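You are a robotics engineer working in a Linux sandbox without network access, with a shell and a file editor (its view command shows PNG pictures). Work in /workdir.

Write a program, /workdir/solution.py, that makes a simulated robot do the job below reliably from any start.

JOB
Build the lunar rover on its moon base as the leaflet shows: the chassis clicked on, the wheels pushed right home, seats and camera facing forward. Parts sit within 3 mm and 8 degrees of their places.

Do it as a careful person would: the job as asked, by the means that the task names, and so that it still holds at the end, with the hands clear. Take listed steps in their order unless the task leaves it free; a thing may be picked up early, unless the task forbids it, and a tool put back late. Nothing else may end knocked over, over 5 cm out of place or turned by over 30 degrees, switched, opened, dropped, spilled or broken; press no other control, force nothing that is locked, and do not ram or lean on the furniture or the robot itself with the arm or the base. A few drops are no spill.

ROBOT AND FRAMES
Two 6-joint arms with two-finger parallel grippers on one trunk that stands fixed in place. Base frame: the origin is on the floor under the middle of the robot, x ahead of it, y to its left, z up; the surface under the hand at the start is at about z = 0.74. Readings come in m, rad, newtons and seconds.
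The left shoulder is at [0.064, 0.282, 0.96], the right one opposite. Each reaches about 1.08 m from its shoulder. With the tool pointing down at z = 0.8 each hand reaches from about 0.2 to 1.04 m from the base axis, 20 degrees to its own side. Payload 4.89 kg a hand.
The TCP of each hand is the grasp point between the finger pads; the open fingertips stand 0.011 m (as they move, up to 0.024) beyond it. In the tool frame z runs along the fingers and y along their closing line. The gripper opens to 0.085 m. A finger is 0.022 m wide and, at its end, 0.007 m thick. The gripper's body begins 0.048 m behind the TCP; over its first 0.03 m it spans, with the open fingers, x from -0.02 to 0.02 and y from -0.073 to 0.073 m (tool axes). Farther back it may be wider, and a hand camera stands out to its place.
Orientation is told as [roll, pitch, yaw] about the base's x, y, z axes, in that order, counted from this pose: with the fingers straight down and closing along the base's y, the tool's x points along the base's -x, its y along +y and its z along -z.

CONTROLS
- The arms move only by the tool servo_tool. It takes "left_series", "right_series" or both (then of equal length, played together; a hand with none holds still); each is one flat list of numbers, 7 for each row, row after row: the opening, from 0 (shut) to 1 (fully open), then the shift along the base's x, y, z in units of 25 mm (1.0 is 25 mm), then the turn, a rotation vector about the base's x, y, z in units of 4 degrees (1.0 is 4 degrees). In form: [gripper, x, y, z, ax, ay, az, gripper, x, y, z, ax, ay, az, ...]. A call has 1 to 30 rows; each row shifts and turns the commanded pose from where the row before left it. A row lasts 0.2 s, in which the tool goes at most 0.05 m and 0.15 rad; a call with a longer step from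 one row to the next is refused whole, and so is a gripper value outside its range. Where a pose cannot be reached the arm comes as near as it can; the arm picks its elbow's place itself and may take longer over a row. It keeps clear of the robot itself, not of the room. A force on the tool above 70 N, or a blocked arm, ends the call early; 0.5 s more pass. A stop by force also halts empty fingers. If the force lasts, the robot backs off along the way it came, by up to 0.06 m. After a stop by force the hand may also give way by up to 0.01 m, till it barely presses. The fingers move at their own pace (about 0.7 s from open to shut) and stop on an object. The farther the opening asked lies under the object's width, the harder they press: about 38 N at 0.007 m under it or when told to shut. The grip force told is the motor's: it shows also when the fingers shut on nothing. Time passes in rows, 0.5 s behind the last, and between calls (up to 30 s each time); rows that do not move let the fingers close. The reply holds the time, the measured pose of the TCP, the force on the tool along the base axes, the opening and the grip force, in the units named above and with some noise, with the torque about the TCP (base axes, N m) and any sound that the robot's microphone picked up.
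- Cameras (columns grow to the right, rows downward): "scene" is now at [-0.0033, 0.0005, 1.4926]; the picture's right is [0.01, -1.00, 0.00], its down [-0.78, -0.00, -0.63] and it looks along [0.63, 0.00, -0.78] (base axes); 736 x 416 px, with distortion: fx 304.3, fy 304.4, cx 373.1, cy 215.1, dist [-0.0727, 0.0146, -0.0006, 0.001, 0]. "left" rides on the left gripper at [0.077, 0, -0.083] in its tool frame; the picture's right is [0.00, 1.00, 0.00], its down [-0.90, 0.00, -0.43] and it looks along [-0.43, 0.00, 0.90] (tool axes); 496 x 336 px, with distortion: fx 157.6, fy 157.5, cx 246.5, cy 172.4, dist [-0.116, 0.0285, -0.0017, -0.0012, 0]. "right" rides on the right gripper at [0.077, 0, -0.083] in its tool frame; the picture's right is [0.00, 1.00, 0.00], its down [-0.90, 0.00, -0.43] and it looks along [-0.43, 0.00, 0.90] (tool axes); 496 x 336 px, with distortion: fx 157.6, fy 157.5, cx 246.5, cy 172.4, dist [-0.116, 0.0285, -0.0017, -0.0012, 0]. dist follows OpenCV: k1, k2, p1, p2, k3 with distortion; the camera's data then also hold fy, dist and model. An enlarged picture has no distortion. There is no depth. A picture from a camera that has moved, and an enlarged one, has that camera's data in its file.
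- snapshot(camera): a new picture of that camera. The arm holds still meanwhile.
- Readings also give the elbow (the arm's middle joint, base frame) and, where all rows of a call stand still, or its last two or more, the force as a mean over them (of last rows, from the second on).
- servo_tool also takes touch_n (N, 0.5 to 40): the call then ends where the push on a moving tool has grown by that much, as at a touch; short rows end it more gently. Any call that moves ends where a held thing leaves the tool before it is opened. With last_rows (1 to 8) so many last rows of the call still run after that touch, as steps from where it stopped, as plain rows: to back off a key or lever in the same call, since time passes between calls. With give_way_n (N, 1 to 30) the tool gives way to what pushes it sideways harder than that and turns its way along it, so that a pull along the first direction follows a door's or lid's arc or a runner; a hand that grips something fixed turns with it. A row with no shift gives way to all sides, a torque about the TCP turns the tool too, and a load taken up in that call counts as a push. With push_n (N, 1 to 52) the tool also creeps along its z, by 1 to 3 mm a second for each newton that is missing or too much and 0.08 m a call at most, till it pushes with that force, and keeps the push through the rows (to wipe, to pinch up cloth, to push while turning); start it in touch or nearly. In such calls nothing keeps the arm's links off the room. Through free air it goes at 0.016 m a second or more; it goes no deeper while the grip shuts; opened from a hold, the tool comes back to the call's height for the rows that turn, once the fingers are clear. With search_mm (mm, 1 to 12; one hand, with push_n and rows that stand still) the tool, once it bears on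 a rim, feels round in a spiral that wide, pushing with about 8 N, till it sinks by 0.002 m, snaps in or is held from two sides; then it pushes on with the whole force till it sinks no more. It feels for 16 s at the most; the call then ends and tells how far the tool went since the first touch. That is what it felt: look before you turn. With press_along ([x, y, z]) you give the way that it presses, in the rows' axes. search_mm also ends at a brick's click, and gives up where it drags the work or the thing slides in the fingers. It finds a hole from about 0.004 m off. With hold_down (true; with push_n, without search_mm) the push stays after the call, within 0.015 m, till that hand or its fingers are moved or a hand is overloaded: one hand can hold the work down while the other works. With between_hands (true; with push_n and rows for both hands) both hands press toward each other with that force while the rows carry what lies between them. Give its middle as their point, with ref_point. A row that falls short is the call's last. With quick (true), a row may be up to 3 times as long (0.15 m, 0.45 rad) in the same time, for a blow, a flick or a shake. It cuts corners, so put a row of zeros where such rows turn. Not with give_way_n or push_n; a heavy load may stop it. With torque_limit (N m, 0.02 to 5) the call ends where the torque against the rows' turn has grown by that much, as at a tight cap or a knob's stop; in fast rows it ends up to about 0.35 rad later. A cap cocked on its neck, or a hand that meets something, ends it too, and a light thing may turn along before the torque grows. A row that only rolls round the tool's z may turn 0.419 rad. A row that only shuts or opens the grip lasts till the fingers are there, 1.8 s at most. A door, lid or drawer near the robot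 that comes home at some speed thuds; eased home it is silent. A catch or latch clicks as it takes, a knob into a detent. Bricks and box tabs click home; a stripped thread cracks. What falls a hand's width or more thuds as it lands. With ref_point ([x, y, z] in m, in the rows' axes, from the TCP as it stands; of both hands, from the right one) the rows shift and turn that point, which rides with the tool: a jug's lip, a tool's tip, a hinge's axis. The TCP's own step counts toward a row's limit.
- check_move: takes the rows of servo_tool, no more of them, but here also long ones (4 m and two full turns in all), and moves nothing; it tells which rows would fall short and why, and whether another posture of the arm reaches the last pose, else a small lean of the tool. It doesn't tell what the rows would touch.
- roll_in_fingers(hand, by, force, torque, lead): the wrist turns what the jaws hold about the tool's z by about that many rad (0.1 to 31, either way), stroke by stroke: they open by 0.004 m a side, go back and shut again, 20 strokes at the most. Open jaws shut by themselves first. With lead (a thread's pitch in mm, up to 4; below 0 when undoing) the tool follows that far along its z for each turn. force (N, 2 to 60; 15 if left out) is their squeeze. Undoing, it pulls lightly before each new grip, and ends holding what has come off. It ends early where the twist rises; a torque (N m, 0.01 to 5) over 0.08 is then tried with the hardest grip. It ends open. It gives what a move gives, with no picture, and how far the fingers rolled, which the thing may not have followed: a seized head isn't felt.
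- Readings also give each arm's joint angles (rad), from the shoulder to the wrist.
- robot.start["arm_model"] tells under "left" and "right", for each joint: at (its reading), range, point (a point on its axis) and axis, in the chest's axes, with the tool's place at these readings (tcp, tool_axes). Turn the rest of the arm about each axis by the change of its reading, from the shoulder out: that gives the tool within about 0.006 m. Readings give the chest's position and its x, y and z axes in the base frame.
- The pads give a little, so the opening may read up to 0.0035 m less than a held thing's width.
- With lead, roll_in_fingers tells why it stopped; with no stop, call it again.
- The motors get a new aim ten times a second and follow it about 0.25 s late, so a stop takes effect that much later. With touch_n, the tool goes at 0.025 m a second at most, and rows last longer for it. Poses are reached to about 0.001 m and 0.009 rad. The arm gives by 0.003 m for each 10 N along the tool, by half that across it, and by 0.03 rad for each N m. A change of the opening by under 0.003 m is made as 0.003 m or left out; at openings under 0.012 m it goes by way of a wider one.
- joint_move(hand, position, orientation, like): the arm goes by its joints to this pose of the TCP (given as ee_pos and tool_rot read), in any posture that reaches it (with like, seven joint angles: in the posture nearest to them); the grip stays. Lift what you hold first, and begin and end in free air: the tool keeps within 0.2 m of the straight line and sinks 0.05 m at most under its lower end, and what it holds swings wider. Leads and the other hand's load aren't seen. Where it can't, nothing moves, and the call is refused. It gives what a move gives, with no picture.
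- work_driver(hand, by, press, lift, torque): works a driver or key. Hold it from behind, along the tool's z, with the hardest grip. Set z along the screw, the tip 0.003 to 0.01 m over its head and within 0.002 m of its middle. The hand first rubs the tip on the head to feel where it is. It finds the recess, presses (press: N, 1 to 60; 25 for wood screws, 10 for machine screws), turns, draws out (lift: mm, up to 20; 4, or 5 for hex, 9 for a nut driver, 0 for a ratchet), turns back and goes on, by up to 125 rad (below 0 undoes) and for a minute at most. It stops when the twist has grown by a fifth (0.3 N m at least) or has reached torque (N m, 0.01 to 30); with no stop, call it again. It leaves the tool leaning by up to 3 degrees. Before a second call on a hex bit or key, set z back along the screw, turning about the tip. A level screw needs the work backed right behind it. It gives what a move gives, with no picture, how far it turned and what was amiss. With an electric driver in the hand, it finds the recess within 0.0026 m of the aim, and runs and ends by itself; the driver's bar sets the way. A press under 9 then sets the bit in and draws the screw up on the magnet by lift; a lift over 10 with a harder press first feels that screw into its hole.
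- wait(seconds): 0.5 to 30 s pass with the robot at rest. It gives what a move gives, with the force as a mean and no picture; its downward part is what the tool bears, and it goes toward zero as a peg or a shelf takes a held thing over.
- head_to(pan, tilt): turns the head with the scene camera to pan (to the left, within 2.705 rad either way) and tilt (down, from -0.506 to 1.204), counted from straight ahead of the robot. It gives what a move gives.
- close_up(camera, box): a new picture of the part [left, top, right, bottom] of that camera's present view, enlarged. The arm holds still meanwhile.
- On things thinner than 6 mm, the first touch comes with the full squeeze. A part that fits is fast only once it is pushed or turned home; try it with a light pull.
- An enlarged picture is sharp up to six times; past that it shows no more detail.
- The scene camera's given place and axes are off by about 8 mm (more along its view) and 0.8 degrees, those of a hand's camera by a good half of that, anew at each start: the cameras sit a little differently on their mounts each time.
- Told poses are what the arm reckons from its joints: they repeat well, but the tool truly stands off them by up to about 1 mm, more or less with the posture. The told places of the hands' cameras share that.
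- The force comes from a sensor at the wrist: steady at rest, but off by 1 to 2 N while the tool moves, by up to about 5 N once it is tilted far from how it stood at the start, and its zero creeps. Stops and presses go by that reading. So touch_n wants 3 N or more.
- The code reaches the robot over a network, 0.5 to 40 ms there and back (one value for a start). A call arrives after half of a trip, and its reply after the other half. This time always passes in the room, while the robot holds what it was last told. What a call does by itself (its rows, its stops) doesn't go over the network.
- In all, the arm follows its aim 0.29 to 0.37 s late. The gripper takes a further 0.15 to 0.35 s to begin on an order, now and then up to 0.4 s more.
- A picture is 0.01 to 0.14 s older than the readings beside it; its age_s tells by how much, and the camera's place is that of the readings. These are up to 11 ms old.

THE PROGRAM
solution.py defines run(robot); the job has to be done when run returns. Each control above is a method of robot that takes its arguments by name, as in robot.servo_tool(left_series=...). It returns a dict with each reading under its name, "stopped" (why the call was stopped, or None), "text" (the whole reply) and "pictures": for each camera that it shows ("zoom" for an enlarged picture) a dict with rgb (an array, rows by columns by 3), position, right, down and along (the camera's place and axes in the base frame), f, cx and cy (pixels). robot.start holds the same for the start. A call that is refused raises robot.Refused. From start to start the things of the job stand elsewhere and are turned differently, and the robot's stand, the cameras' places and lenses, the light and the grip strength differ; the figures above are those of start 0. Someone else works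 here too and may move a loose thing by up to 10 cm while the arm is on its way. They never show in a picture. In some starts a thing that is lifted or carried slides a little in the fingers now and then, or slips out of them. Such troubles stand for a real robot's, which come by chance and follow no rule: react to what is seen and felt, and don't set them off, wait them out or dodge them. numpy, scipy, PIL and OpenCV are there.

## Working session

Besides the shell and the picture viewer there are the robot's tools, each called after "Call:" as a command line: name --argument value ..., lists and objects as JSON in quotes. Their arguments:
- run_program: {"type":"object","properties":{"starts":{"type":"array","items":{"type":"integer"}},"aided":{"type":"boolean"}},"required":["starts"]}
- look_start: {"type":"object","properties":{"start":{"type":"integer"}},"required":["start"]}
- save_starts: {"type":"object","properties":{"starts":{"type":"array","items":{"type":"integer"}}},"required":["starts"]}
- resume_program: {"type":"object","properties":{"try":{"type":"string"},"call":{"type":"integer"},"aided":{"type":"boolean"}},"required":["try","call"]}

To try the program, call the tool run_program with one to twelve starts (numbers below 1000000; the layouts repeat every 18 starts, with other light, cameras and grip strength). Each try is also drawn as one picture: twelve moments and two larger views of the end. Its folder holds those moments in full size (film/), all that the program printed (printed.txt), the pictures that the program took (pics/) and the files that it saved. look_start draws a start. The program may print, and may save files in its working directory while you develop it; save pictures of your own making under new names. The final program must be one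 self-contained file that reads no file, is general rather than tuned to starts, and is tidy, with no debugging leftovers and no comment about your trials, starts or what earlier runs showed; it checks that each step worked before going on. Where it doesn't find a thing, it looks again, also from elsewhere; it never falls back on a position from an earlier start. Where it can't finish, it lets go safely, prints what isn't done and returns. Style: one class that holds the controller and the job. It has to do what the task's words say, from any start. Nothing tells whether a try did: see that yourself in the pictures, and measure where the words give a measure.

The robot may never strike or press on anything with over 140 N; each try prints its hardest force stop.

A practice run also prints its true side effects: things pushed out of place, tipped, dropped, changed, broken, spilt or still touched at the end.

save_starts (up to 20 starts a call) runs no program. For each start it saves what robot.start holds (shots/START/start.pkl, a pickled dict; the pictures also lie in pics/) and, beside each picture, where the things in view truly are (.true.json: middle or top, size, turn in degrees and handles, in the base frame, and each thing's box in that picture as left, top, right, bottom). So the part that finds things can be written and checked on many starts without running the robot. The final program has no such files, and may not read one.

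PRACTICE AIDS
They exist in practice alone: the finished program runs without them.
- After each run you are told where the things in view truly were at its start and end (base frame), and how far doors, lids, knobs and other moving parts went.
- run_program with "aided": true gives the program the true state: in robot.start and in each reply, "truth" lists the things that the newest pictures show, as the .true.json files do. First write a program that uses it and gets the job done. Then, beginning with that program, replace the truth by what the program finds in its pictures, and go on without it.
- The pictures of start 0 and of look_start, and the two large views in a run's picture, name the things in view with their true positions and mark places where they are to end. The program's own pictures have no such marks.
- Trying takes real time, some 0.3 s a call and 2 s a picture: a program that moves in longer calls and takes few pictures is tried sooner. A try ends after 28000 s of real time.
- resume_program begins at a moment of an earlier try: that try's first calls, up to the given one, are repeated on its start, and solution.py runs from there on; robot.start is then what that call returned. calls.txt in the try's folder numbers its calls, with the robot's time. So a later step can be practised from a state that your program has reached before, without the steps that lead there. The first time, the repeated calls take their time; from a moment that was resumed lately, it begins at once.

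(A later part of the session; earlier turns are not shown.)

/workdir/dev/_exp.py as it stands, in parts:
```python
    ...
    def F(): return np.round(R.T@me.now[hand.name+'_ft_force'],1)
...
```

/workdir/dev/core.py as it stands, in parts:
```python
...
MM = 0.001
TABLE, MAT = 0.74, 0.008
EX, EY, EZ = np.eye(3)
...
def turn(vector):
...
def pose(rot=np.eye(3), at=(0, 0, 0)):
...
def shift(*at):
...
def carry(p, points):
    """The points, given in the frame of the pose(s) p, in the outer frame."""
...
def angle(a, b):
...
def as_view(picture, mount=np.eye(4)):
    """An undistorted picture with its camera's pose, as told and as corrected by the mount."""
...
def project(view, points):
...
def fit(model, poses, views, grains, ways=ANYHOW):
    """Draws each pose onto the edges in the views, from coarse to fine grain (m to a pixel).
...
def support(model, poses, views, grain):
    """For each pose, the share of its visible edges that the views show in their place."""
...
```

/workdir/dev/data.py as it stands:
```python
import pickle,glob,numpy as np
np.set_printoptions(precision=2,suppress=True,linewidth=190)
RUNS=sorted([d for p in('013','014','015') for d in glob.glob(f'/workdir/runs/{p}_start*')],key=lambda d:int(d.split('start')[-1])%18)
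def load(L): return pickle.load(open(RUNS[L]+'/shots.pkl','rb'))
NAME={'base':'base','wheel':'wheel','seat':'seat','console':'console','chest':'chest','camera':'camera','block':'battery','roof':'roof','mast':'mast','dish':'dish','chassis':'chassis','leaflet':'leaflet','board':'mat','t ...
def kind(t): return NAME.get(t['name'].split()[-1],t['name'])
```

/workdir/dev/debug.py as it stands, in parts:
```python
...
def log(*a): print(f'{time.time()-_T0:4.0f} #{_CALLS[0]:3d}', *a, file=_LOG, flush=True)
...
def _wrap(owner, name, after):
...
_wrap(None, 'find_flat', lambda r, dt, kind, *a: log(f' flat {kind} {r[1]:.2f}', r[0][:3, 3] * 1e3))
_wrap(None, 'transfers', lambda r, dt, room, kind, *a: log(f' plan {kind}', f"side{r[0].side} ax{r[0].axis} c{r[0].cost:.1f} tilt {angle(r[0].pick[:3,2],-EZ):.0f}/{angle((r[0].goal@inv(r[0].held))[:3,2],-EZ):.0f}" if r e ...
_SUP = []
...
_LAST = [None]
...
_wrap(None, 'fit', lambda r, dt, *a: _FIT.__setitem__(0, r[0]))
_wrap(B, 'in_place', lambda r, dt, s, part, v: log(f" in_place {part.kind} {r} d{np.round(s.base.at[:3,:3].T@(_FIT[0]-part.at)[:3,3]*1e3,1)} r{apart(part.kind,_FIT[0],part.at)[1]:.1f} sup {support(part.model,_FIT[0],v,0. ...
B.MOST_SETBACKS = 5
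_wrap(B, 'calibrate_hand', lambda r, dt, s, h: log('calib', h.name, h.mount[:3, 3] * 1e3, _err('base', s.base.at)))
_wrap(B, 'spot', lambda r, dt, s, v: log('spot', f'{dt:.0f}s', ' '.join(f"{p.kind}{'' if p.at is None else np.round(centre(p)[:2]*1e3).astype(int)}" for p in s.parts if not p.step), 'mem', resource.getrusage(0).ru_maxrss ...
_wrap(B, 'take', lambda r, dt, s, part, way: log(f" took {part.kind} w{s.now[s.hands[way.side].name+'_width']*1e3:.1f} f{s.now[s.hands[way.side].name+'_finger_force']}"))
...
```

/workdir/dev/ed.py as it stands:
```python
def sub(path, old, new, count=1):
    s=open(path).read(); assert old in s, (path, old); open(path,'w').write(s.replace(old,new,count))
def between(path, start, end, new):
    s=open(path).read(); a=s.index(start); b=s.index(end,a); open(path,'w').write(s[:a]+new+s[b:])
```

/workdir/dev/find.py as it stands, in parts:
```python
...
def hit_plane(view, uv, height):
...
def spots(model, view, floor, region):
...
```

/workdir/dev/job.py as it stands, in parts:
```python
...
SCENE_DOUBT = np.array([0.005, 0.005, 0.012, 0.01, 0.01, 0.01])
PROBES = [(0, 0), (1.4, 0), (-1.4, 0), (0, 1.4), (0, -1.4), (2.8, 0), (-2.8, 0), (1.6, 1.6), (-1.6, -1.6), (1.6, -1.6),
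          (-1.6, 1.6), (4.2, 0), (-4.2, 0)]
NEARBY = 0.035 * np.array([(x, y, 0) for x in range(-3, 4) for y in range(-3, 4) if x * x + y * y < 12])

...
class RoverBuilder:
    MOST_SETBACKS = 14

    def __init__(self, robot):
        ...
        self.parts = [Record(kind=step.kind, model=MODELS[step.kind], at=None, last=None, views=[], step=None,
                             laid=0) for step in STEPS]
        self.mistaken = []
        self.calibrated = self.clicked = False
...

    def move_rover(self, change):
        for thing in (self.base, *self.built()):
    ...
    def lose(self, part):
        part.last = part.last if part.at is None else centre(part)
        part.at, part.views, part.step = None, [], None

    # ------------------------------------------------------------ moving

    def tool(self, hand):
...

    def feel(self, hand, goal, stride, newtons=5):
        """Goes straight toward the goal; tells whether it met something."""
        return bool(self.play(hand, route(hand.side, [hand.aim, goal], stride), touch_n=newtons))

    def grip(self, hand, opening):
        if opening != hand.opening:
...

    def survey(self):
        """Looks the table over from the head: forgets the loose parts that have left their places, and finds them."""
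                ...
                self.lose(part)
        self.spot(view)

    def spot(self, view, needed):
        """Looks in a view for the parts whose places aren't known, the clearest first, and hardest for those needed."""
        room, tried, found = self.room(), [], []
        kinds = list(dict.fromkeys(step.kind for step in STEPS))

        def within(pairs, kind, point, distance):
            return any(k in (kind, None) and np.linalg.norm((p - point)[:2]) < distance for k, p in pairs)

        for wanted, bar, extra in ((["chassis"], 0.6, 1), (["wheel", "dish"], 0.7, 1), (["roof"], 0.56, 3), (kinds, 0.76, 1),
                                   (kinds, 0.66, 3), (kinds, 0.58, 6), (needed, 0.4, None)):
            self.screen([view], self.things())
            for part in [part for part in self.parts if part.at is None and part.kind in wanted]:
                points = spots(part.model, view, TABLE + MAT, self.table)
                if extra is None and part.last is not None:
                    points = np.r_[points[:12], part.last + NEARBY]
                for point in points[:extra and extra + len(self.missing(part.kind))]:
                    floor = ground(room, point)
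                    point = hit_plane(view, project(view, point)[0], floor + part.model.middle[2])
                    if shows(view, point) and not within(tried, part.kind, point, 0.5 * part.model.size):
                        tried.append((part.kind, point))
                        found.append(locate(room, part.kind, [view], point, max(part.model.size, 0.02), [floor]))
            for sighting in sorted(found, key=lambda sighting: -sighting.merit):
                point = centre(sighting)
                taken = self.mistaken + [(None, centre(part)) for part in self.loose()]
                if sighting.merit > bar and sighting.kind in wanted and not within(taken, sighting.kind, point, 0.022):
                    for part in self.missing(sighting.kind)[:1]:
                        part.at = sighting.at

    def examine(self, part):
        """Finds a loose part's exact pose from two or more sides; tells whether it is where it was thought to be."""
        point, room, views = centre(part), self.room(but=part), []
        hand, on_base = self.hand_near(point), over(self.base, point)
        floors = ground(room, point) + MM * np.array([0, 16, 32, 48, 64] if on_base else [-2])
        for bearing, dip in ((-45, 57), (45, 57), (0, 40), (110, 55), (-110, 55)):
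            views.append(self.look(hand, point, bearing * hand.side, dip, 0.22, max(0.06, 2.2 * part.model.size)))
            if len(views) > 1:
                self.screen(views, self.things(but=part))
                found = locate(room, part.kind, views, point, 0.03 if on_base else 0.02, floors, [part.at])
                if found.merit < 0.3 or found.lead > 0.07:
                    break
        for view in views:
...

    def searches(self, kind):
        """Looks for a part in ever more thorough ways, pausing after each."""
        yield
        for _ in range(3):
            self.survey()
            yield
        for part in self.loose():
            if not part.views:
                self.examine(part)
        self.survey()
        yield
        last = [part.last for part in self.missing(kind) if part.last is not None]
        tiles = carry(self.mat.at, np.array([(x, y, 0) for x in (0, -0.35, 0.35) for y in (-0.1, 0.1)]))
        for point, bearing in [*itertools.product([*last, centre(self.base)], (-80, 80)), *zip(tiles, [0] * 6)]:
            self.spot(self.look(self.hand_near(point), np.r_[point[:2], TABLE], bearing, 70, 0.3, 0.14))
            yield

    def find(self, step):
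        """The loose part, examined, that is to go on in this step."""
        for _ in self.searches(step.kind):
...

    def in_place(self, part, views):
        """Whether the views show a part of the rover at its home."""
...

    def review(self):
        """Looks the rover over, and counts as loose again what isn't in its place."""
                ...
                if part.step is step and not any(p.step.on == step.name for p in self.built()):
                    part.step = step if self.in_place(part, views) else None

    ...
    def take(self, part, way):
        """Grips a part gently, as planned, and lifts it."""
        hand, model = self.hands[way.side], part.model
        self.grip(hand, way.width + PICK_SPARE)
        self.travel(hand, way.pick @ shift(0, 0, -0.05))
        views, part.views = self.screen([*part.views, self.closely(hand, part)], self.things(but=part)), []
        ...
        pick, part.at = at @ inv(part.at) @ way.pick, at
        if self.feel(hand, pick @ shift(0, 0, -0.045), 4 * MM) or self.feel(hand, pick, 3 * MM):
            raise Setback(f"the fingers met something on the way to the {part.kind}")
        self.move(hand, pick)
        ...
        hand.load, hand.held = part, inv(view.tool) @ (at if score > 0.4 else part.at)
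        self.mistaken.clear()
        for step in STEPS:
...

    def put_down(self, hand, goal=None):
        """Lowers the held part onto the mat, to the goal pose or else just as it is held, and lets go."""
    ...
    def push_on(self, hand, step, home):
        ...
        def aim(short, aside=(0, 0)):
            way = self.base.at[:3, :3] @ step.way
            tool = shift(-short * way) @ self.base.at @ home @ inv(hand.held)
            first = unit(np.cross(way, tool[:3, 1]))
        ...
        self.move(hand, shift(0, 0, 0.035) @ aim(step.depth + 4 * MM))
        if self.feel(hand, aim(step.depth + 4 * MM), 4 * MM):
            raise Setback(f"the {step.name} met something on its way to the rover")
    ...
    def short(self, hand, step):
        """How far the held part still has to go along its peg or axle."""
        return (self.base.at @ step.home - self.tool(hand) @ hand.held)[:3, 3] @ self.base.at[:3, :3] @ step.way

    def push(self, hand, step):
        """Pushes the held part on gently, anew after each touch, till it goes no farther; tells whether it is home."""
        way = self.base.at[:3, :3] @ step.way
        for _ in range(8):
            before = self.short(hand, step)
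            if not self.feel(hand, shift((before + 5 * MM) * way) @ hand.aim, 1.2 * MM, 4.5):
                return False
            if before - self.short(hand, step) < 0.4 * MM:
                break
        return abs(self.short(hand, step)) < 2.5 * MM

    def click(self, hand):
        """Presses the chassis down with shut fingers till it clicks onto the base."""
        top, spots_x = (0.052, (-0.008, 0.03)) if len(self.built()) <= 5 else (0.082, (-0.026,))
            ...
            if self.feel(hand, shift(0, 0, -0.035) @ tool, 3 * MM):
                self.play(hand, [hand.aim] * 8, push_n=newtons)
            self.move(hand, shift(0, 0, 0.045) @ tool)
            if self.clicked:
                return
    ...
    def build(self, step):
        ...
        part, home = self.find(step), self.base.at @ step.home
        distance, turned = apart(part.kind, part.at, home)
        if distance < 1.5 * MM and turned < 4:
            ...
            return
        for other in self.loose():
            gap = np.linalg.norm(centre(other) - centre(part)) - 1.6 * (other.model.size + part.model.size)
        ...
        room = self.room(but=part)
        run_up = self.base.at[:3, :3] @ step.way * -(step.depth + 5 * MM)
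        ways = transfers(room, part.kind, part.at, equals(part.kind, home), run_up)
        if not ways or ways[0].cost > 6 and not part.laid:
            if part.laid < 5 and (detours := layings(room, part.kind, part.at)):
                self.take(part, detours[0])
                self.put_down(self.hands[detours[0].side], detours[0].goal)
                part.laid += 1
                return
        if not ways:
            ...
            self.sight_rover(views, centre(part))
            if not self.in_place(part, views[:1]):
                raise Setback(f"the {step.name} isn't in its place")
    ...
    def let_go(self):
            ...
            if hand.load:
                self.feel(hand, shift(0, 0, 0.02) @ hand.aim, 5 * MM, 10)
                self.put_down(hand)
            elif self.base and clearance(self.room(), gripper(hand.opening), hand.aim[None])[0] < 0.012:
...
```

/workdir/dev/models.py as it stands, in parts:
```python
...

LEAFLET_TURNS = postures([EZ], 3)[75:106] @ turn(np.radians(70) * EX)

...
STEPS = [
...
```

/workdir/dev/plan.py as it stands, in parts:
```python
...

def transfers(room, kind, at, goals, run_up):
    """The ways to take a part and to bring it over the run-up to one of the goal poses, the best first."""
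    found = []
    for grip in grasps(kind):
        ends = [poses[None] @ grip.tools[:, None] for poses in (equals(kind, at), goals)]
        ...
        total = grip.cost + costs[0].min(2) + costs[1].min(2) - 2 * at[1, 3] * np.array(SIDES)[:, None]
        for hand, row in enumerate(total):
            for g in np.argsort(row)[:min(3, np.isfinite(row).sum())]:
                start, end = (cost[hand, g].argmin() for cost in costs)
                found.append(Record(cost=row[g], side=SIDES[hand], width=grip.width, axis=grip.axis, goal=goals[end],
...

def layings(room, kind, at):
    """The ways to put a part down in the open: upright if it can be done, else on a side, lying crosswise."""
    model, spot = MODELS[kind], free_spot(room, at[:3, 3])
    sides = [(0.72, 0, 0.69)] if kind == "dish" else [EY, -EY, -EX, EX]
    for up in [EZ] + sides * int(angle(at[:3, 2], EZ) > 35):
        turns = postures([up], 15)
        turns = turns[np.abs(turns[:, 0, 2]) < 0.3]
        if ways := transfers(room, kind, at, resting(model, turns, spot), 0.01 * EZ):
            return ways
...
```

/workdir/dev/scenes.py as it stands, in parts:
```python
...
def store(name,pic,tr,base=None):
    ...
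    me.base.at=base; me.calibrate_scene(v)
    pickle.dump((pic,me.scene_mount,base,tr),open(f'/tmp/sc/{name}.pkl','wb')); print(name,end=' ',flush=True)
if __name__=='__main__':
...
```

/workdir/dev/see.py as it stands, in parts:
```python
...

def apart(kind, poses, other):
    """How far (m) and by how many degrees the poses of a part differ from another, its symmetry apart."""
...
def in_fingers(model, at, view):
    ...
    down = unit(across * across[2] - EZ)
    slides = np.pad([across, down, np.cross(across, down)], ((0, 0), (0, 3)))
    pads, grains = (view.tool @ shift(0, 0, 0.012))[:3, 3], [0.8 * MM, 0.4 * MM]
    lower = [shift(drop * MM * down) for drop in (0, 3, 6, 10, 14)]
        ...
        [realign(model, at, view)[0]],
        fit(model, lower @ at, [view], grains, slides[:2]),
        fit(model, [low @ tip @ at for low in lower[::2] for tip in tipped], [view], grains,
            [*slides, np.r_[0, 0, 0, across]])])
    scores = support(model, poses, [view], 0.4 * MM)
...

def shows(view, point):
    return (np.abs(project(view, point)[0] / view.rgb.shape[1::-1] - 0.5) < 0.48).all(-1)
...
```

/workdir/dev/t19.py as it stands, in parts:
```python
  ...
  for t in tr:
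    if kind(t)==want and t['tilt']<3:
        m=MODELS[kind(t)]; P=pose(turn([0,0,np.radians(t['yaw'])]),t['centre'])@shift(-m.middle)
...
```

View /tmp/o.png

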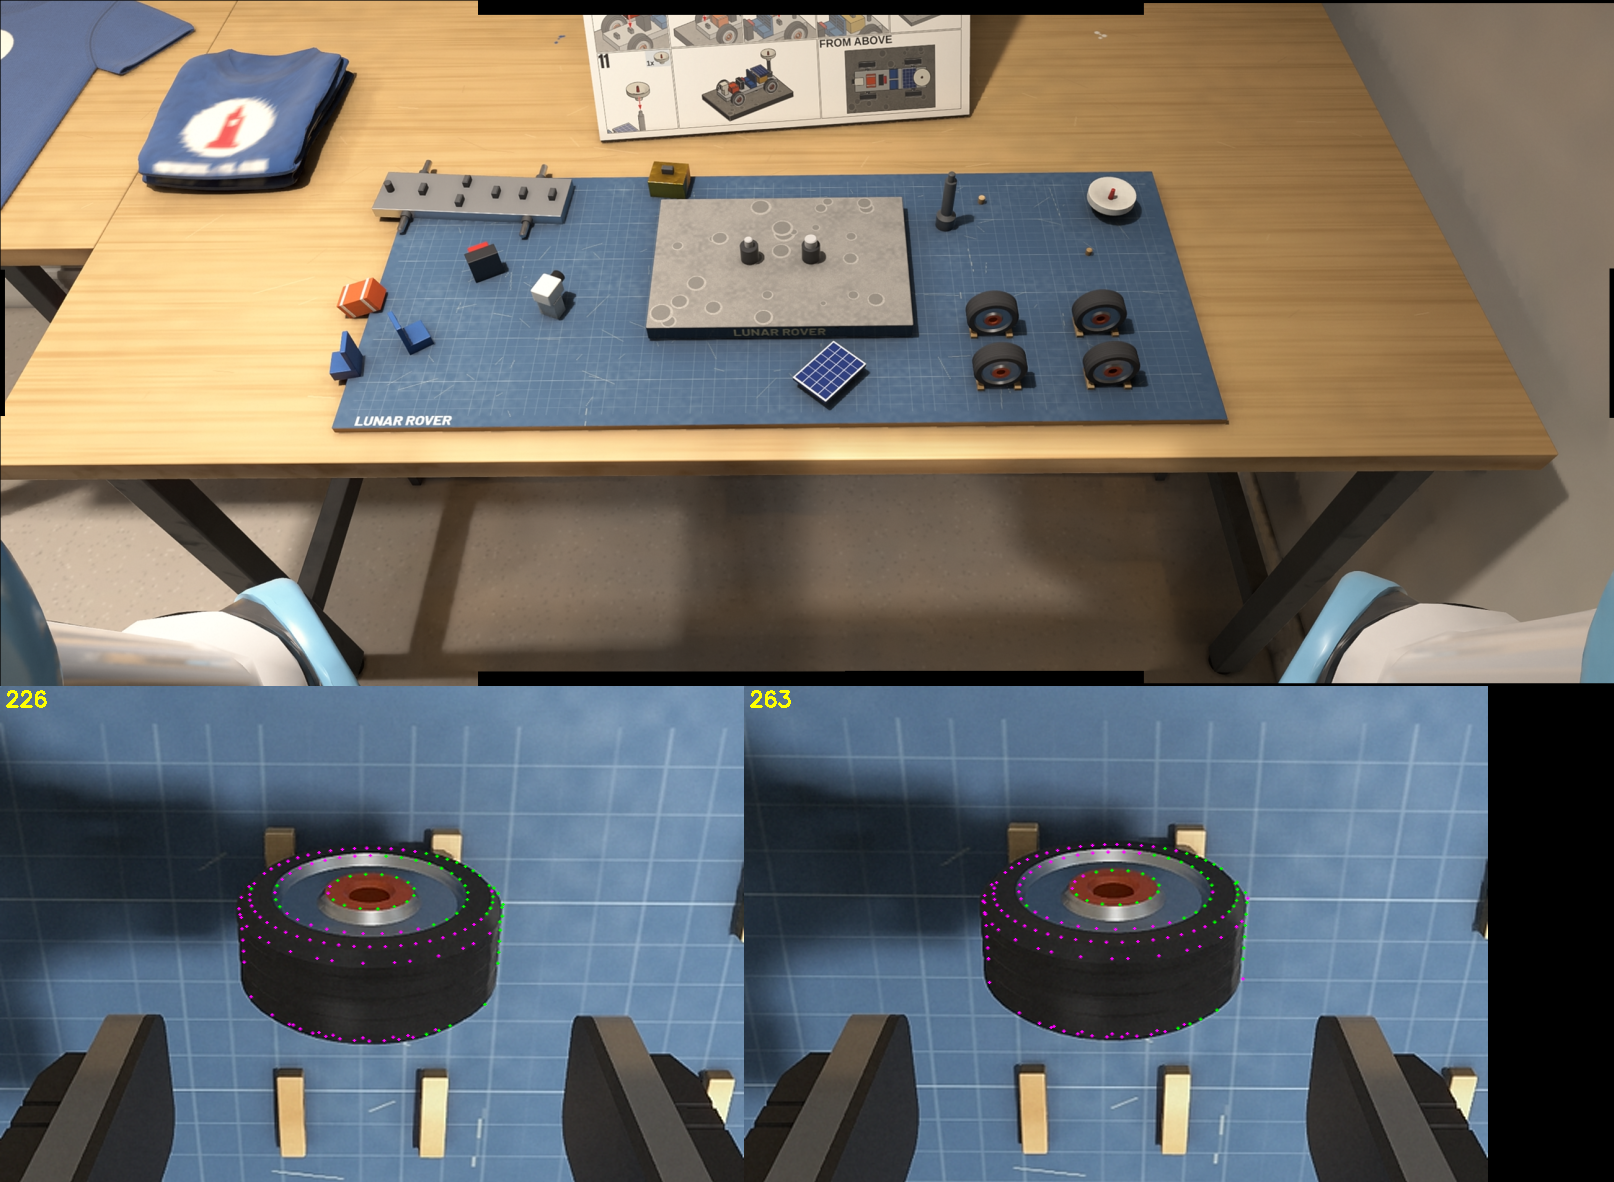

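```bash
cd /workdir/dev; sed -i "s/and t\['tilt'\]<3:/and (t['tilt']<3 or want=='wheel'):/" t19.py; python t19.py wheel 11 | head -5
```

```text
[[0.72 0.66 0.71 0.71 0.67 0.69 0.69 0.68 0.71 0.66 0.72 0.69 0.72 0.66 0.71 0.7  0.7  0.69 0.7  0.69 0.71 0.68 0.73 0.69 0.59 0.58 0.68 0.58 0.6  0.69 0.62 0.67 0.59 0.68 0.69 0.68 0.6  0.57 0.71
  0.71 0.68 0.69 0.71 0.69 0.7  0.68 0.71 0.7  0.62 0.67 0.65 0.66 0.66 0.7  0.67 0.69 0.58 0.57 0.59 0.58 0.63 0.69 0.72 0.62 0.69 0.61 0.71 0.69 0.7  0.67 0.62 0.68 0.67 0.66 0.69 0.69 0.68 0.67
  0.6  0.7  0.69 0.68 0.65 0.58 0.68 0.68 0.6  0.57 0.61 0.59 0.61 0.6  0.6  0.71 0.7  0.7  0.56 0.69 0.69 0.71 0.7  0.68 0.72 0.68 0.72 0.71 0.7  0.73]
 [0.77 0.73 0.76 0.78 0.7  0.74 0.72 0.73 0.76 0.73 0.76 0.77 0.77 0.74 0.74 0.77 0.74 0.75 0.74 0.74 0.76 0.75 0.78 0.76 0.61 0.61 0.71 0.61 0.61 0.75 0.62 0.72 0.59 0.73 0.73 0.74 0.61 0.61 0.74
  0.78 0.71 0.74 0.75 0.76 0.73 0.74 0.75 0.76 0.64 0.72 0.65 0.7  0.67 0.77 0.68 0.75 0.59 0.6  0.59 0.59 0.63 0.74 0.76 0.65 0.72 0.63 0.74 0.73 0.75 0.74 0.63 0.74 0.7  0.72 0.72 0.74 0.71 0.72
```

View /tmp/o.png

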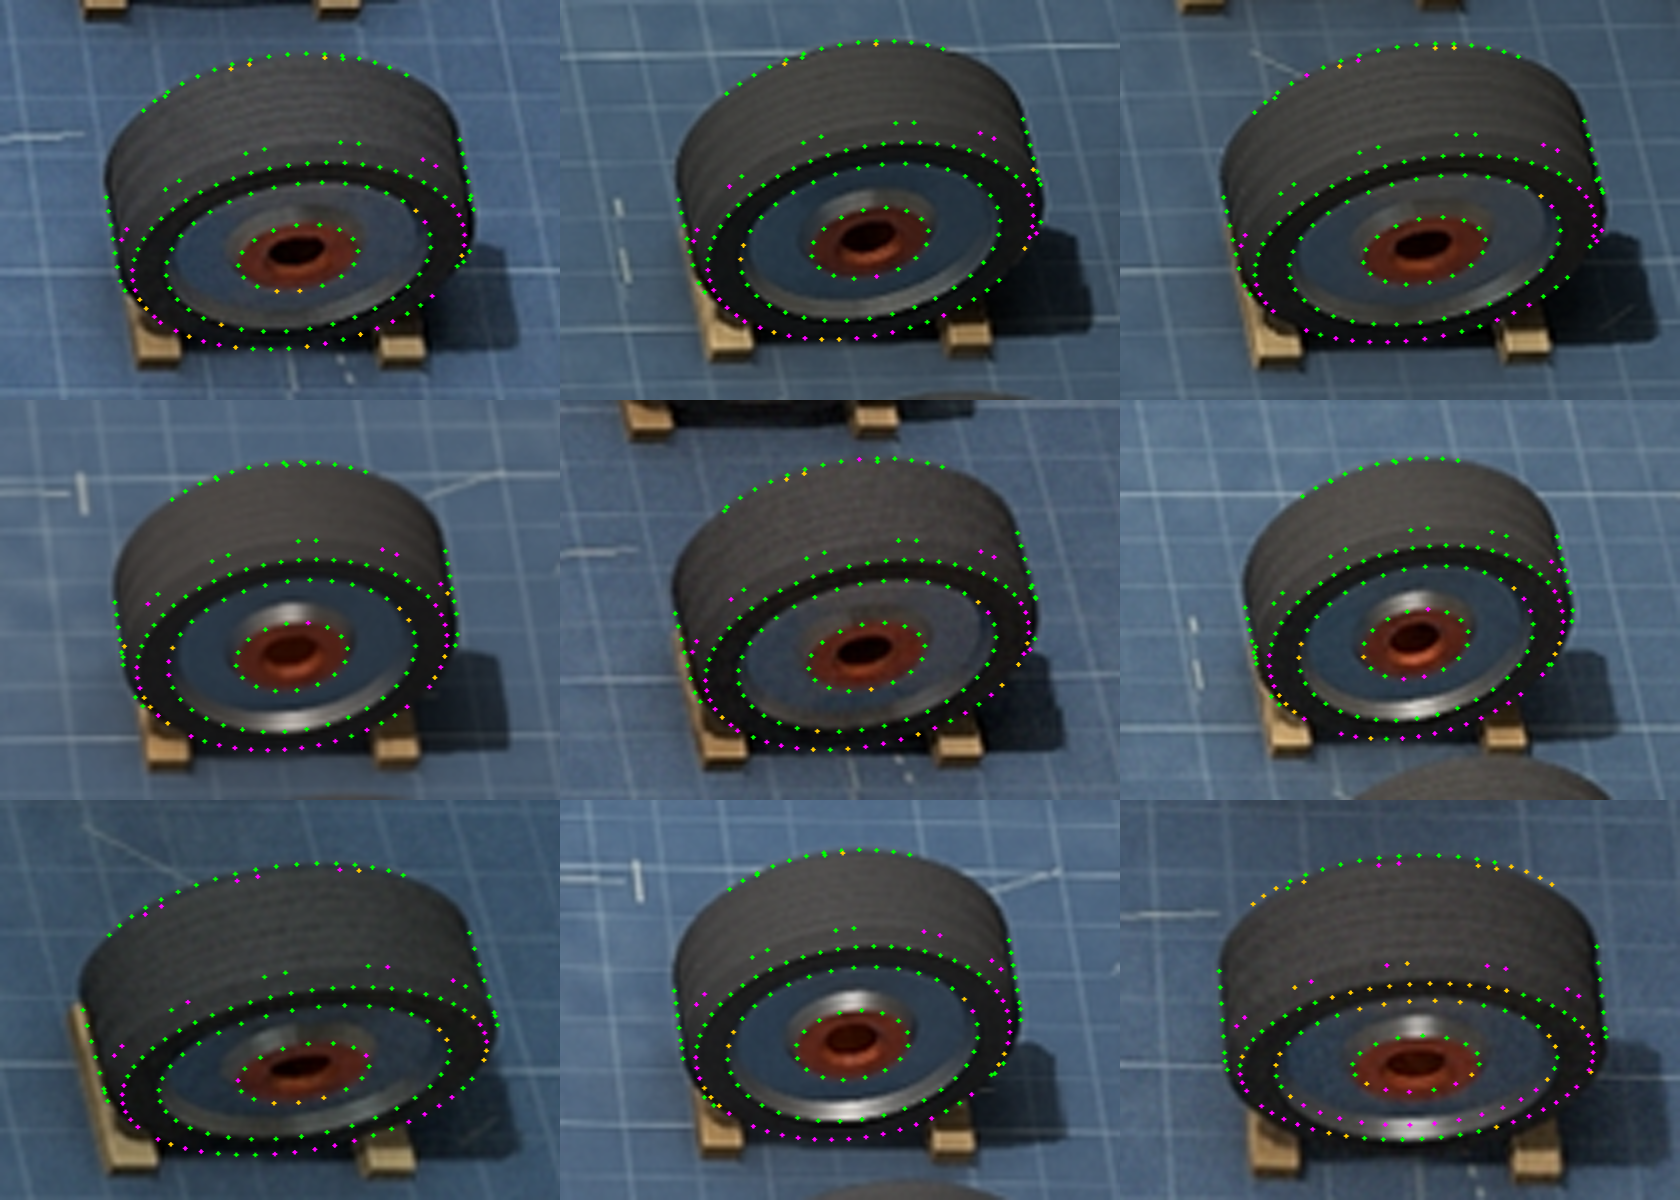

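```bash
cd /workdir/dev; cat > t20.py <<'EOF'
from scenes import *
for name in sys.argv[1:]:
    pic,mount,base,tr=pickle.load(open(f'/tmp/sc/{name}.pkl','rb'))
    me=builder(); me.base=Record(kind='base',model=MODELS['base'],at=base); me.scene_mount=mount
    v=as_view(pic,mount); v.hand=[]; me.find_stage(v); me.screen([v],me.things()); room=me.room(); out=[]
    for k in dict.fromkeys(s.kind for s in STEPS):
        m=MODELS[k]
        for rank,p in enumerate(spots(m,v,TABLE+MAT,me.table)[:8 if k!='chassis' else 2]):
            fl=ground(room,p); p=hit_plane(v,project(v,p)[0],fl+m.middle[2])
            if not shows(v,p): continue
            f=locate(room,k,[v],p,max(m.size,.02),[fl]); c=centre(f); t=min(tr,key=lambda t:np.linalg.norm(t['centre']-c))
            out.append((k,rank,f.merit,kind(t),np.linalg.norm(t['centre']-c),tr.index(t)))
    pickle.dump(out,open(f'/tmp/st_{name}.pkl','wb'))
EOF
N=($(ls /tmp/sc | sed 's/.pkl//')); (OMP_NUM_THREADS=1 timeout 570 python t20.py ${N[@]:0:14} & OMP_NUM_THREADS=1 timeout 570 python t20.py ${N[@]:14}; wait); cat > t21.py <<'EOF'
import pickle,glob,collections,numpy as np
T=collections.defaultdict(list);F=collections.defaultdict(list)
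for f in glob.glob('/tmp/st_*.pkl'):
    o=pickle.load(open(f,'rb')); best={}
    for k,rank,m,on,d,i in o:
        if on==k and d<.02: best[k,i]=max(best.get((k,i),(0,0)),(m,-rank))
        else: F[k].append((round(m,2),on if d<.04 else '-'))
    for (k,i),m in best.items(): T[k].append(m)
n=len(glob.glob('/tmp/st_*.pkl'))
for k in T: print(k,len(T[k]),'/',n,'true',np.round(np.percentile([m for m,_ in T[k]],[0,5,20,50,90]),2),'worst rank',-min(r for _,r in T[k]),'\n    false',' '.join(f'{m:.2f}{o[:4]}' for m,o in sorted(F[k])[::-1][:12]))
EOF
python t21.py
```

```text
chassis 27 / 27 true [0.76 0.77 0.79 0.81 0.86] worst rank 1 
    false 0.26whee 0.24whee 0.23whee 0.23whee 0.23whee 0.22whee 0.22whee 0.22- 0.21whee 0.21whee 0.21whee 0.20whee
wheel 108 / 27 true [0.53 0.55 0.58 0.68 0.71] worst rank 4 
    false 0.57- 0.55- 0.47came 0.45seat 0.45- 0.44seat 0.43seat 0.43cons 0.43- 0.41- 0.40- 0.40-
seat 54 / 27 true [0.58 0.69 0.74 0.77 0.83] worst rank 3 
    false 0.78roof 0.77roof 0.74roof 0.70roof 0.67roof 0.66roof 0.66roof 0.65roof 0.65roof 0.64roof 0.64roof 0.64roof
console 26 / 27 true [0.6  0.62 0.71 0.78 0.84] worst rank 7 
    false 0.56whee 0.56whee 0.56seat 0.55whee 0.55whee 0.54whee 0.54whee 0.53whee 0.52whee 0.52whee 0.52whee 0.52whee
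chest 27 / 27 true [0.61 0.67 0.71 0.75 0.82] worst rank 0 
    false 0.54roof 0.52roof 0.52roof 0.50roof 0.49came 0.45roof 0.45roof 0.44roof 0.43roof 0.43roof 0.42roof 0.42roof
camera 27 / 27 true [0.74 0.77 0.77 0.81 0.84] worst rank 5 
    false 0.64- 0.63- 0.63- 0.63- 0.62chas 0.62- 0.61chas 0.61batt 0.61batt 0.61- 0.61- 0.60chas
battery 27 / 27 true [0.64 0.66 0.85 0.9  0.92] worst rank 5 
    false 0.64roof 0.62roof 0.62roof 0.61roof 0.60ches 0.58roof 0.57roof 0.57roof 0.57- 0.56roof 0.56roof 0.56roof
roof 27 / 27 true [0.6  0.62 0.64 0.69 0.85] worst rank 1 
    false 0.51- 0.49- 0.49- 0.49- 0.49- 0.48seat 0.48seat 0.48- 0.46- 0.45cons 0.44seat 0.43seat
dish 27 / 27 true [0.71 0.88 0.89 0.94 0.96] worst rank 5 
    false 0.57whee 0.57whee 0.57whee 0.56whee 0.56whee 0.56whee 0.56- 0.56- 0.56- 0.56- 0.55whee 0.55whee
```

```bash
cd /workdir/dev; cat > /tmp/e.py <<'EOF'
from ed import *
sub('models.py','LEAFLET_TURNS =','''# The merit at which a part counts as seen from afar; those that a smaller one could be taken for come first.
SEEN = dict(chassis=0.6, dish=0.7, roof=0.58, wheel=0.52, chest=0.62, battery=0.7, camera=0.7, seat=0.65, console=0.64,
            mast=0.6)
LOOKALIKES = dict(seat=["roof"], console=["wheel"], camera=["dish"], battery=["chest"])

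LEAFLET_TURNS =''')
between('job.py','    def spot(self, view, needed):','    def searches(','''    def spot(self, view, needed):
        """Looks in a view for the parts whose places aren't known, and hardest for the kinds that are needed."""
        room, tried, found = self.room(), {kind: [] for kind in SEEN}, {kind: [] for kind in SEEN}
        for kinds, ease, extra in ((SEEN, 0, 2), (SEEN, 0.06, 6), (needed, 0.18, 12)):
            for kind in filter(self.missing, kinds):
                model, missing = MODELS[kind], self.missing(kind)
                self.screen([view], self.things())
                points = list(spots(model, view, TABLE + MAT, self.table)[:len(missing) + extra])
                if kinds is needed:
                    points += [point for part in missing if part.last is not None for point in part.last + NEARBY]
                for point in points:
                    floor = ground(room, point)
                    point = hit_plane(view, project(view, point)[0], floor + model.middle[2])
                    if shows(view, point) and not beside(point, tried[kind], 0.5 * model.size):
                        tried[kind].append(point)
                        found[kind].append(locate(room, kind, [view], point, max(model.size, 0.02), [floor]))
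                for sighting in sorted(found[kind], key=lambda sighting: -sighting.merit):
                    taken = self.mistaken[kind] + [centre(part) for part in self.loose()]
                    if missing and sighting.merit > SEEN[kind] - ease and not beside(centre(sighting), taken, 0.022):
                        missing.pop().at = sighting.at

    def examine(self, part):
        """Finds a loose part's exact pose from two or more sides; tells whether it is where it was thought to be."""
        point, room, views = centre(part), self.room(but=part), []
        hand, on_base = self.hand_near(point), over(self.base, point)
        floors = ground(room, point) + MM * np.array([0, 16, 32, 48, 64] if on_base else [-2])
        guesses = [part.at] + [self.base.at @ step.home for step in self.open_steps() if on_base and step.kind == part.kind]
        for bearing, dip in ((-45, 57), (45, 57), (0, 40), (110, 55), (-110, 55)):
            views.append(self.look(hand, point, bearing * hand.side, dip, 0.22, max(0.06, 2.2 * part.model.size)))
            if len(views) > 1:
                self.screen(views, self.things(but=part))
                found = locate(room, part.kind, views, point, 0.03 if on_base else 0.02, floors, guesses)
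                if found.merit < 0.35 or found.lead > 0.07:
                    break
        rivals = [locate(room, kind, views, point, 0.025, floors[:1]).merit for kind in LOOKALIKES.get(part.kind, [])
                  if found.merit < 0.75 and any(step.kind == kind for step in self.open_steps())]
        for view in views:
            view.levels.clear()
        if found.merit < max([0.45, *rivals]):
            self.disown(part)
            return False
        part.at, part.views = found.at, views
        return True

''')
sub('job.py','self.mistaken = []','self.mistaken = {kind: [] for kind in SEEN}')
sub('job.py','''    # ------------------------------------------------------------ moving
''','''    def disown(self, part):
        """Notes that what was taken for this part is something else."""
        self.mistaken[part.kind].append(centre(part))
        self.lose(part)

    # ------------------------------------------------------------ moving
''')
sub('see.py','def apart(kind','''def beside(point, others, distance):
    return any(np.linalg.norm((other - point)[:2]) < distance for other in others)


def apart(kind''')
EOF
PYTHONPATH=. python /tmp/e.py; ./tsall.sh
```

```text
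018_start0 34 19s 
018_start1 34 19s wheel 0.56 wheel 0.58(dish 0.53) 
018_start3 34 18s wheel 0.66 console 0.64 
019_start0 34 19s roof 0.64!!13 mast 0.67!!12 
019_start2 34 19s 
019_start3 34 18s console 0.64 
019_start4 34 17s wheel 0.56 wheel 0.56(console 0.56) wheel 0.58 wheel 0.58(dish 0.56) roof 0.64 
019_start5 34 17s wheel 0.59(dish 0.56) wheel 0.61 wheel 0.62 
019_start6 34 18s wheel 0.56(dish 0.54) 
L0 34 19s wheel 0.56 wheel 0.58(dish 0.57) wheel 0.59 roof 0.63!!15 
L1 34 17s wheel 0.53(dish 0.49) 
L10 38 21s chest 0.61!!19 
L11 43 22s wheel 0.63 wheel 0.65 wheel 0.65 wheel 0.65 [seat MISSING] console 0.60 
L12 34 18s mast 0.66 
L13 38 21s wheel 0.55 wheel 0.57 wheel 0.57 wheel 0.58 [battery MISSING] roof 0.60 
L14 34 18s wheel 0.61 
L15 34 18s wheel 0.60 wheel 0.62 
L16 34 18s wheel 0.58 wheel 0.60 
L17 34 18s wheel 0.54 wheel 0.63 roof 0.66 
L2 40 22s wheel 0.53 wheel 0.60 wheel 0.66 battery 0.66 
L3 34 17s console 0.65 
L4 40 22s wheel 0.58 wheel 0.59(dish 0.55) wheel 0.61 wheel 0.64 seat 0.65 roof 0.62 
L5 34 17s wheel 0.57 wheel 0.58 wheel 0.61 
L6 34 19s wheel 0.54(dish 0.54) 
L7 34 19s wheel 0.54(dish 0.57) console 0.65 roof 0.62 
L8 39 20s wheel 0.58 wheel 0.61 battery 0.66(camera 0.61) roof 0.64 
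L9 34 19s mast 0.67!!17 
```

```bash
cd /workdir/dev; cat > /tmp/e.py <<'EOF'
from ed import *
sub('models.py','battery=0.7, camera=0.7, seat=0.65','battery=0.68, camera=0.7, seat=0.63')
sub('see.py','def shows(view','''def seated(part, home, way, views):
    """Whether the views show a part at its home, and not short of it along its way on, nor turned round."""
    starts = shift(-np.outer([0, 2.5, 5, 7.5], way) * MM) @ home
    poses = np.r_[[home], fit(part.model, starts, views, [0.8 * MM], [np.r_[way, 0, 0, 0]]), [home @ pose(turn(np.pi * EZ))]]
    off, turned = apart(part.kind, poses, home)
    there = (off < 2 * MM) & (turned < 90)
    scores = support(part.model, poses, views, 0.8 * MM)
    return scores[there].max() > max(0.35, scores[~there].max(initial=0) - 0.04)


def shows(view''')
EOF
PYTHONPATH=. python /tmp/e.py; cat > t22.py <<'EOF'
from rv import *
import see,re,collections
np.set_printoptions(precision=2,suppress=True,linewidth=200)
LAST=[0]
def sup(*a): LAST[0]=support(*a); return LAST[0]
see.support=sup
res=collections.defaultdict(list)
def check(tag,v,views,kind,at,base,things):
    st=min([s for s in STEPS if s.kind==kind],key=lambda s:np.linalg.norm((base@s.home-at)[:3,3])); way=base[:3,:3]@st.way; home=base@st.home
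    P=Record(kind=kind,model=MODELS[kind])
    for w in views: w.screens=w.hand+[(MODELS[k],a) for k,a,b in things if k not in('mat','leaflet') and b+(k=='base') and np.abs(a-at).max()>1e-6]
    r=[]
    for d in(0,1,3,5,7.5):
        r.append(seated(P,shift(way*d*MM)@home,way,views))
        if d==0: s0=LAST[0]
    if len(SAME[kind])==1: r.append(seated(P,home@pose(turn(np.pi*EZ)),way,views))
    res[len(views)].append(r[:5]+[r[5] if len(r)>5 else False]); 
    if not r[0] or any(r[3:]) or (len(views)>1 and r[2]): print(tag,v['call'],st.name,len(views),np.array(r).astype(int),s0)
for run in sys.argv[1:] if (sys:=__import__('sys')) else 0:
    V=load(run); log=open(glob.glob(f'/workdir/runs/{run}*')[0]+'/log.txt').read()
    calls=collections.Counter(int(c) for c in re.findall(r'# *(\d+)  in_place',log))
    for i,v in enumerate(V):
        if v['call'] not in calls: continue
        th=V[min(i+1,len(V)-1)]['things'] if V[i-1]['call']==v['call']-1 else v['things']
        base=next(a for k,a,b in th if k=='base')
        if V[i-1]['call']==v['call']-1:
            k=V[i-2]['load']; c=v['tool']@V[i-2]['held']; at=min([a for n,a,b in th if n==k],key=lambda a:np.linalg.norm((a-c)[:3,3]))
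            check(run,v,[view(V[i-1])],k,at,base,th)
        else:
            views=[view(u) for u in V[i-2:i+1]]
            T=[Record(kind=k,model=MODELS[k],at=a) for k,a,b in th if b or k=='base']
            m=assembly(T,carry(base,.06*EZ[None])[0]); ch=fit(m,np.eye(4),views,[MM,.5*MM],LEVEL)[0]
            th=[(k,ch@a,b) for k,a,b in th]
            for k,a,b in th:
                if b and k not in('chassis','battery','mast'): check(run,v,views,k,a,ch@base,th)
for n in res: print(n,len(res[n]),np.mean(res[n],0))
EOF
(python t22.py 019_start2 019_start3 019_start0 > /tmp/a.txt 2>&1 & python t22.py 019_start4 019_start5 019_start6 > /tmp/b.txt 2>&1; wait); cat /tmp/a.txt /tmp/b.txt
```

```text
019_start3 819 dish 3 [1 1 1 0 0] [0.54 0.57 0.57 0.57 0.53 0.54]
1 33 [1.   0.91 0.   0.   0.   0.  ]
3 102 [1.   0.98 0.01 0.   0.   0.  ]
019_start5 573 roof 3 [1 1 1 0 0] [0.66 0.68 0.69 0.68 0.49 0.66]
1 36 [1.   0.92 0.03 0.   0.   0.  ]
3 59 [1.   0.97 0.02 0.   0.   0.  ]
```

```bash
cd /workdir/dev; cat > /tmp/e.py <<'EOF'
from ed import *
J='job.py'
between(J,'PROBES =','NEARBY =','''PROBES = [(0, 0), (2, 0), (-2, 0), (0, 2), (0, -2), (2, 2), (-2, -2), (2, -2), (-2, 2), (4, 0), (-4, 0)]
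''')
sub(J,'MOST_SETBACKS = 14','MOST_SETBACKS = 20')
sub(J,'laid=0) for step in STEPS]','tried=[], laid=0) for step in STEPS]')
sub(J,'''    def grip(self, hand, opening):''','''    def reach(self, hand, goal, stride):
        """Feels its way to the goal, once more after a touch; tells whether it got there."""
        return not (self.feel(hand, goal, stride) and self.feel(hand, goal, stride / 2))

    def grip(self, hand, opening):''')
sub(J,'def survey(self):','def survey(self, needed=()):')
sub(J,'        self.spot(view)\n','        self.spot(view, needed)\n')
between(J,'    def searches(','    def find(self','''    def searches(self, kind):
        """Looks for a part in ever more thorough ways, pausing after each."""
        yield
        for _ in range(3):
            self.survey([kind])
            yield
        for part in self.loose():
            if not part.views:
                self.examine(part)
        self.mistaken[kind].clear()
        self.survey([kind])
        yield
        last = [part.last for part in self.missing(kind) if part.last is not None]
        tiles = carry(self.mat.at, np.array([(x, y, 0) for x in (0, -0.35, 0.35) for y in (-0.1, 0.1)]))
        for point, bearing in [*itertools.product([*last, centre(self.base)], (-80, 80)), *zip(tiles, [0] * 6)]:
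            self.spot(self.look(self.hand_near(point), np.r_[point[:2], TABLE], bearing, 70, 0.3, 0.14), [kind])
            yield

''')
between(J,'    def in_place(','    def review(','''    def in_place(self, part, step, views):
        """Whether the views show a part at a step's home."""
        self.screen(views, self.things(but=part))
        return seated(part, self.base.at @ step.home, self.way_on(step), views)

''')
sub(J,'self.in_place(part, views) else None','self.in_place(part, step, views) else None')
sub(J,'''    def move_rover(self''','''    def way_on(self, step):
        return self.base.at[:3, :3] @ step.way

    def move_rover(self''')
between(J,'        if self.feel(hand, pick @ shift(0, 0, -0.045)','            raise Setback(f"the fingers met','''        if not (self.reach(hand, pick @ shift(0, 0, -0.045), 4 * MM) and self.reach(hand, pick, 3 * MM)):
''')
between(J,'        self.mistaken.clear()','    def put_down(','''        self.lift(hand)

    def lift(self, hand):
        """Lifts the held part a little, off its peg or axle if it is on one; lets go of it if it is caught."""
        part = hand.load
        for step in STEPS:
            distance, turned = apart(part.kind, self.tool(hand) @ hand.held, self.base.at @ step.home)
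            if step.kind == part.kind and distance < step.depth + 4 * MM and turned < 20:
                self.draw_off(hand, step)
        if self.feel(hand, shift(0, 0, 0.015) @ hand.aim, 5 * MM, 10):
            self.back_off(hand)
            raise Setback(f"the {part.kind} is caught")

    def draw_off(self, hand, step):
        """Draws the held part back till it is clear of its peg or axle; lets go of it if it sticks."""
        for _ in range(5):
            left = step.depth + 4 * MM - self.short(hand, step)
            clear = shift(-left * self.way_on(step)) @ hand.aim
            if left < MM or not self.feel(hand, clear, 2 * MM, 7, give_way_n=2):
                return
        self.back_off(hand)
        raise Setback(f"the {step.name} sticks")

''')
sub(J,'''    def feel(self, hand, goal, stride, newtons=5):''','''    def feel(self, hand, goal, stride, newtons=5, **options):''')
sub(J,'touch_n=newtons))','touch_n=newtons, **options))')
sub(J,'''            way = self.base.at[:3, :3] @ step.way
            tool = shift(-short''','''            way = self.way_on(step)
            tool = shift(-short''')
sub(J,'if self.feel(hand, aim(step.depth + 4 * MM), 4 * MM):','if not self.reach(hand, aim(step.depth + 4 * MM), 4 * MM):')
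sub(J,'[:3, 3] @ self.base.at[:3, :3] @ step.way','[:3, 3] @ self.way_on(step)')
between(J,'    def push(self','    def click(','''    def push(self, hand, step):
        """Pushes the held part on, yielding sideways, till it goes no farther; tells whether it is home."""
        way = self.way_on(step)
        if not self.feel(hand, shift((self.short(hand, step) + 5 * MM) * way) @ hand.aim, 1.2 * MM, 4.5):
            return False
        for _ in range(6):
            before = self.short(hand, step)
            self.play(hand, [hand.aim] * 12, push_n=6.5, press_along=way.tolist(), give_way_n=1)
            if not -3 * MM < self.short(hand, step) < before - 0.4 * MM:
                break
        return abs(self.short(hand, step)) < 2.5 * MM

''')
sub(J,'''                self.play(hand, [hand.aim] * 8, push_n=newtons)
''','''                self.play(hand, [hand.aim] * 8, push_n=newtons)
                self.clicked |= newtons > 40 and abs((self.tool(hand) - tool)[2, 3]) < 2.5 * MM
''')
between(J,'        distance, turned = apart(part.kind, part.at, home)','        for other in self.loose():','''        if apart(part.kind, part.at, home)[0] < 6 * MM and self.in_place(part, step, part.views):
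            part.at, part.views, part.step = home, [], step
            return
        if len(part.tried) > 4:
            part.tried.clear()
            self.disown(part)
            return
''')
sub(J,'run_up = self.base.at[:3, :3] @ step.way * -(step.depth + 5 * MM)','run_up = -(step.depth + 5 * MM) * self.way_on(step)')
sub(J,'transfers(room, part.kind, part.at, equals(part.kind, home), run_up)','transfers(room, part, equals(part.kind, home), run_up)')
sub(J,'layings(room, part.kind, part.at)','layings(room, part)')
sub(J,'''        hand, model = self.hands[way.side], part.model
''','''        hand, model = self.hands[way.side], part.model
        part.tried.append(way.held)
''')
sub(J,'''                part.laid += 1
''','''                part.tried.clear()
                part.laid += 1
''')
sub(J,'self.in_place(part, views[:1])','self.in_place(part, step, views[:1])')
sub(J,'''            part.step = None
            raise
''','''            part.step = None
            raise
        part.tried.clear()
''')
sub(J,'''                self.feel(hand, shift(0, 0, 0.02) @ hand.aim, 5 * MM, 10)
''','''                self.lift(hand)
''')
P='plan.py'
sub(P,'''def transfers(room, kind, at, goals, run_up):
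    """The ways to take a part and to bring it over the run-up to one of the goal poses, the best first."""
    found = []
''','''def transfers(room, part, goals, run_up):
    """The ways to take a part and to bring it over the run-up to one of the goal poses, the best first.

    Grasps like those that were already tried on it count as worse.
    """
    found, kind, at = [], part.kind, part.at
''')
sub(P,'''        for hand, row in enumerate(total):
            for g in np.argsort(row)[:min(3, np.isfinite(row).sum())]:
''','''        for held in part.tried:
            total += 0.7 * (np.abs(np.abs(grip.tools[:, :3, :3]) - np.abs(held[:3, :3].T)).max((1, 2)) < 0.35)
        for hand, (row, g) in enumerate(zip(total, total.argmin(1))):
            if np.isfinite(row[g]):
''')
sub(P,'def layings(room, kind, at):','def layings(room, part):')
sub(P,'''    model, spot = MODELS[kind], free_spot(room, at[:3, 3])
    sides = [(0.72, 0, 0.69)] if kind == "dish" else [EY, -EY, -EX, EX]
    for up in [EZ] + sides * int(angle(at[:3, 2], EZ) > 35):''','''    spot = free_spot(room, part.at[:3, 3])
    sides = [(0.72, 0, 0.69)] if part.kind == "dish" else [EY, -EY, -EX, EX]
    for up in [EZ] + sides * int(angle(part.at[:3, 2], EZ) > 35):''')
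sub(P,'transfers(room, kind, at, resting(model, turns, spot), 0.01 * EZ)','transfers(room, part, resting(part.model, turns, spot), 0.01 * EZ)')
S='see.py'
sub(S,'''        fit(model, [low @ tip @ at for low in lower[::2] for tip in tipped], [view], grains,
            [*slides, np.r_[0, 0, 0, across]])])''','''        fit(model, [low @ tip @ at for low in lower[::2] for tip in tipped], [view], grains)])''')
sub(S,'''    slides = np.pad([across, down, np.cross(across, down)], ((0, 0), (0, 3)))
''','')
sub(S,'grains, slides[:2]),','grains, np.pad([across, down], ((0, 0), (0, 3)))),')
D='debug.py'
sub(D,"lambda r, dt, room, kind, *a: log(f' plan {kind}'","lambda r, dt, room, part, *a: log(f' plan {part.kind}'")
between(D,"_wrap(B, 'in_place'","B.MOST_SETBACKS",'''_wrap(B, 'in_place', lambda r, dt, s, part, step, v: (len(v) == 1 or not r) and log(f" in_place {step.name} n{len(v)} {r}", _LAST[0]))
''')
sub(D,"lambda r, dt, s, v: log('spot'","lambda r, dt, s, v, n: log('spot', n")
sub(D,"B.MOST_SETBACKS = 5","B.MOST_SETBACKS = 7")
EOF
PYTHONPATH=. python /tmp/e.py; cat t13.py
```

```text
from rv import *
import sys,time
np.set_printoptions(precision=1,suppress=True,linewidth=200)
KIND=dict(block='battery')
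MID = dict(seat=[0,0,19.5],console=[4,0,15],camera=[-6.5,0,19],chest=[0,0,10],battery=[0,0,15],roof=[0,0,7],mast=[0,0,36],dish=[0,0,15.5],wheel=[0,0,0],chassis=[0,0,12],base=[0,0,24])
def err(v,kind,at):
    c=carry(at,np.array([MID[kind]])*MM)[0]
    ts=[t for t in v['truth'] or [] if KIND.get(t['name'].split()[-1],t['name'].split()[-1])==kind]
    return min([(c-t['centre'])*1e3 for t in ts],key=np.linalg.norm) if ts else None
for run in sys.argv[1:]:
  print(run); last=None
  for v in load(run):
    if not v['load']: last=None; continue
    w=view(v); m=MODELS[v['load']]; tool=v['tool']
    w.screens+= [(MODELS[k],at) for k,at,b in v['things'] if b]
    t0=time.time()
    if last is None:
        at,s=realign(m,tool@v['held'],w,.2)
        if s<.5: at=in_fingers(m,tool@v['held'],w,tool)
        print(v['call'],v['load'],'ref',f'{s:.2f}',err(v,v['load'],at),end=' | ')
    else:
        at=in_fingers(m,tool@last,w,tool)
        if at is None: print('NONE'); continue
        print(v['call'],(inv(tool)@at-last)[:3,3]*1e3,f'{np.degrees(tool[:3,1]@differences(tool@last,at)[1]):.0f}',err(v,v['load'],at),f'{time.time()-t0:.1f}s')
    last=inv(tool)@at
```

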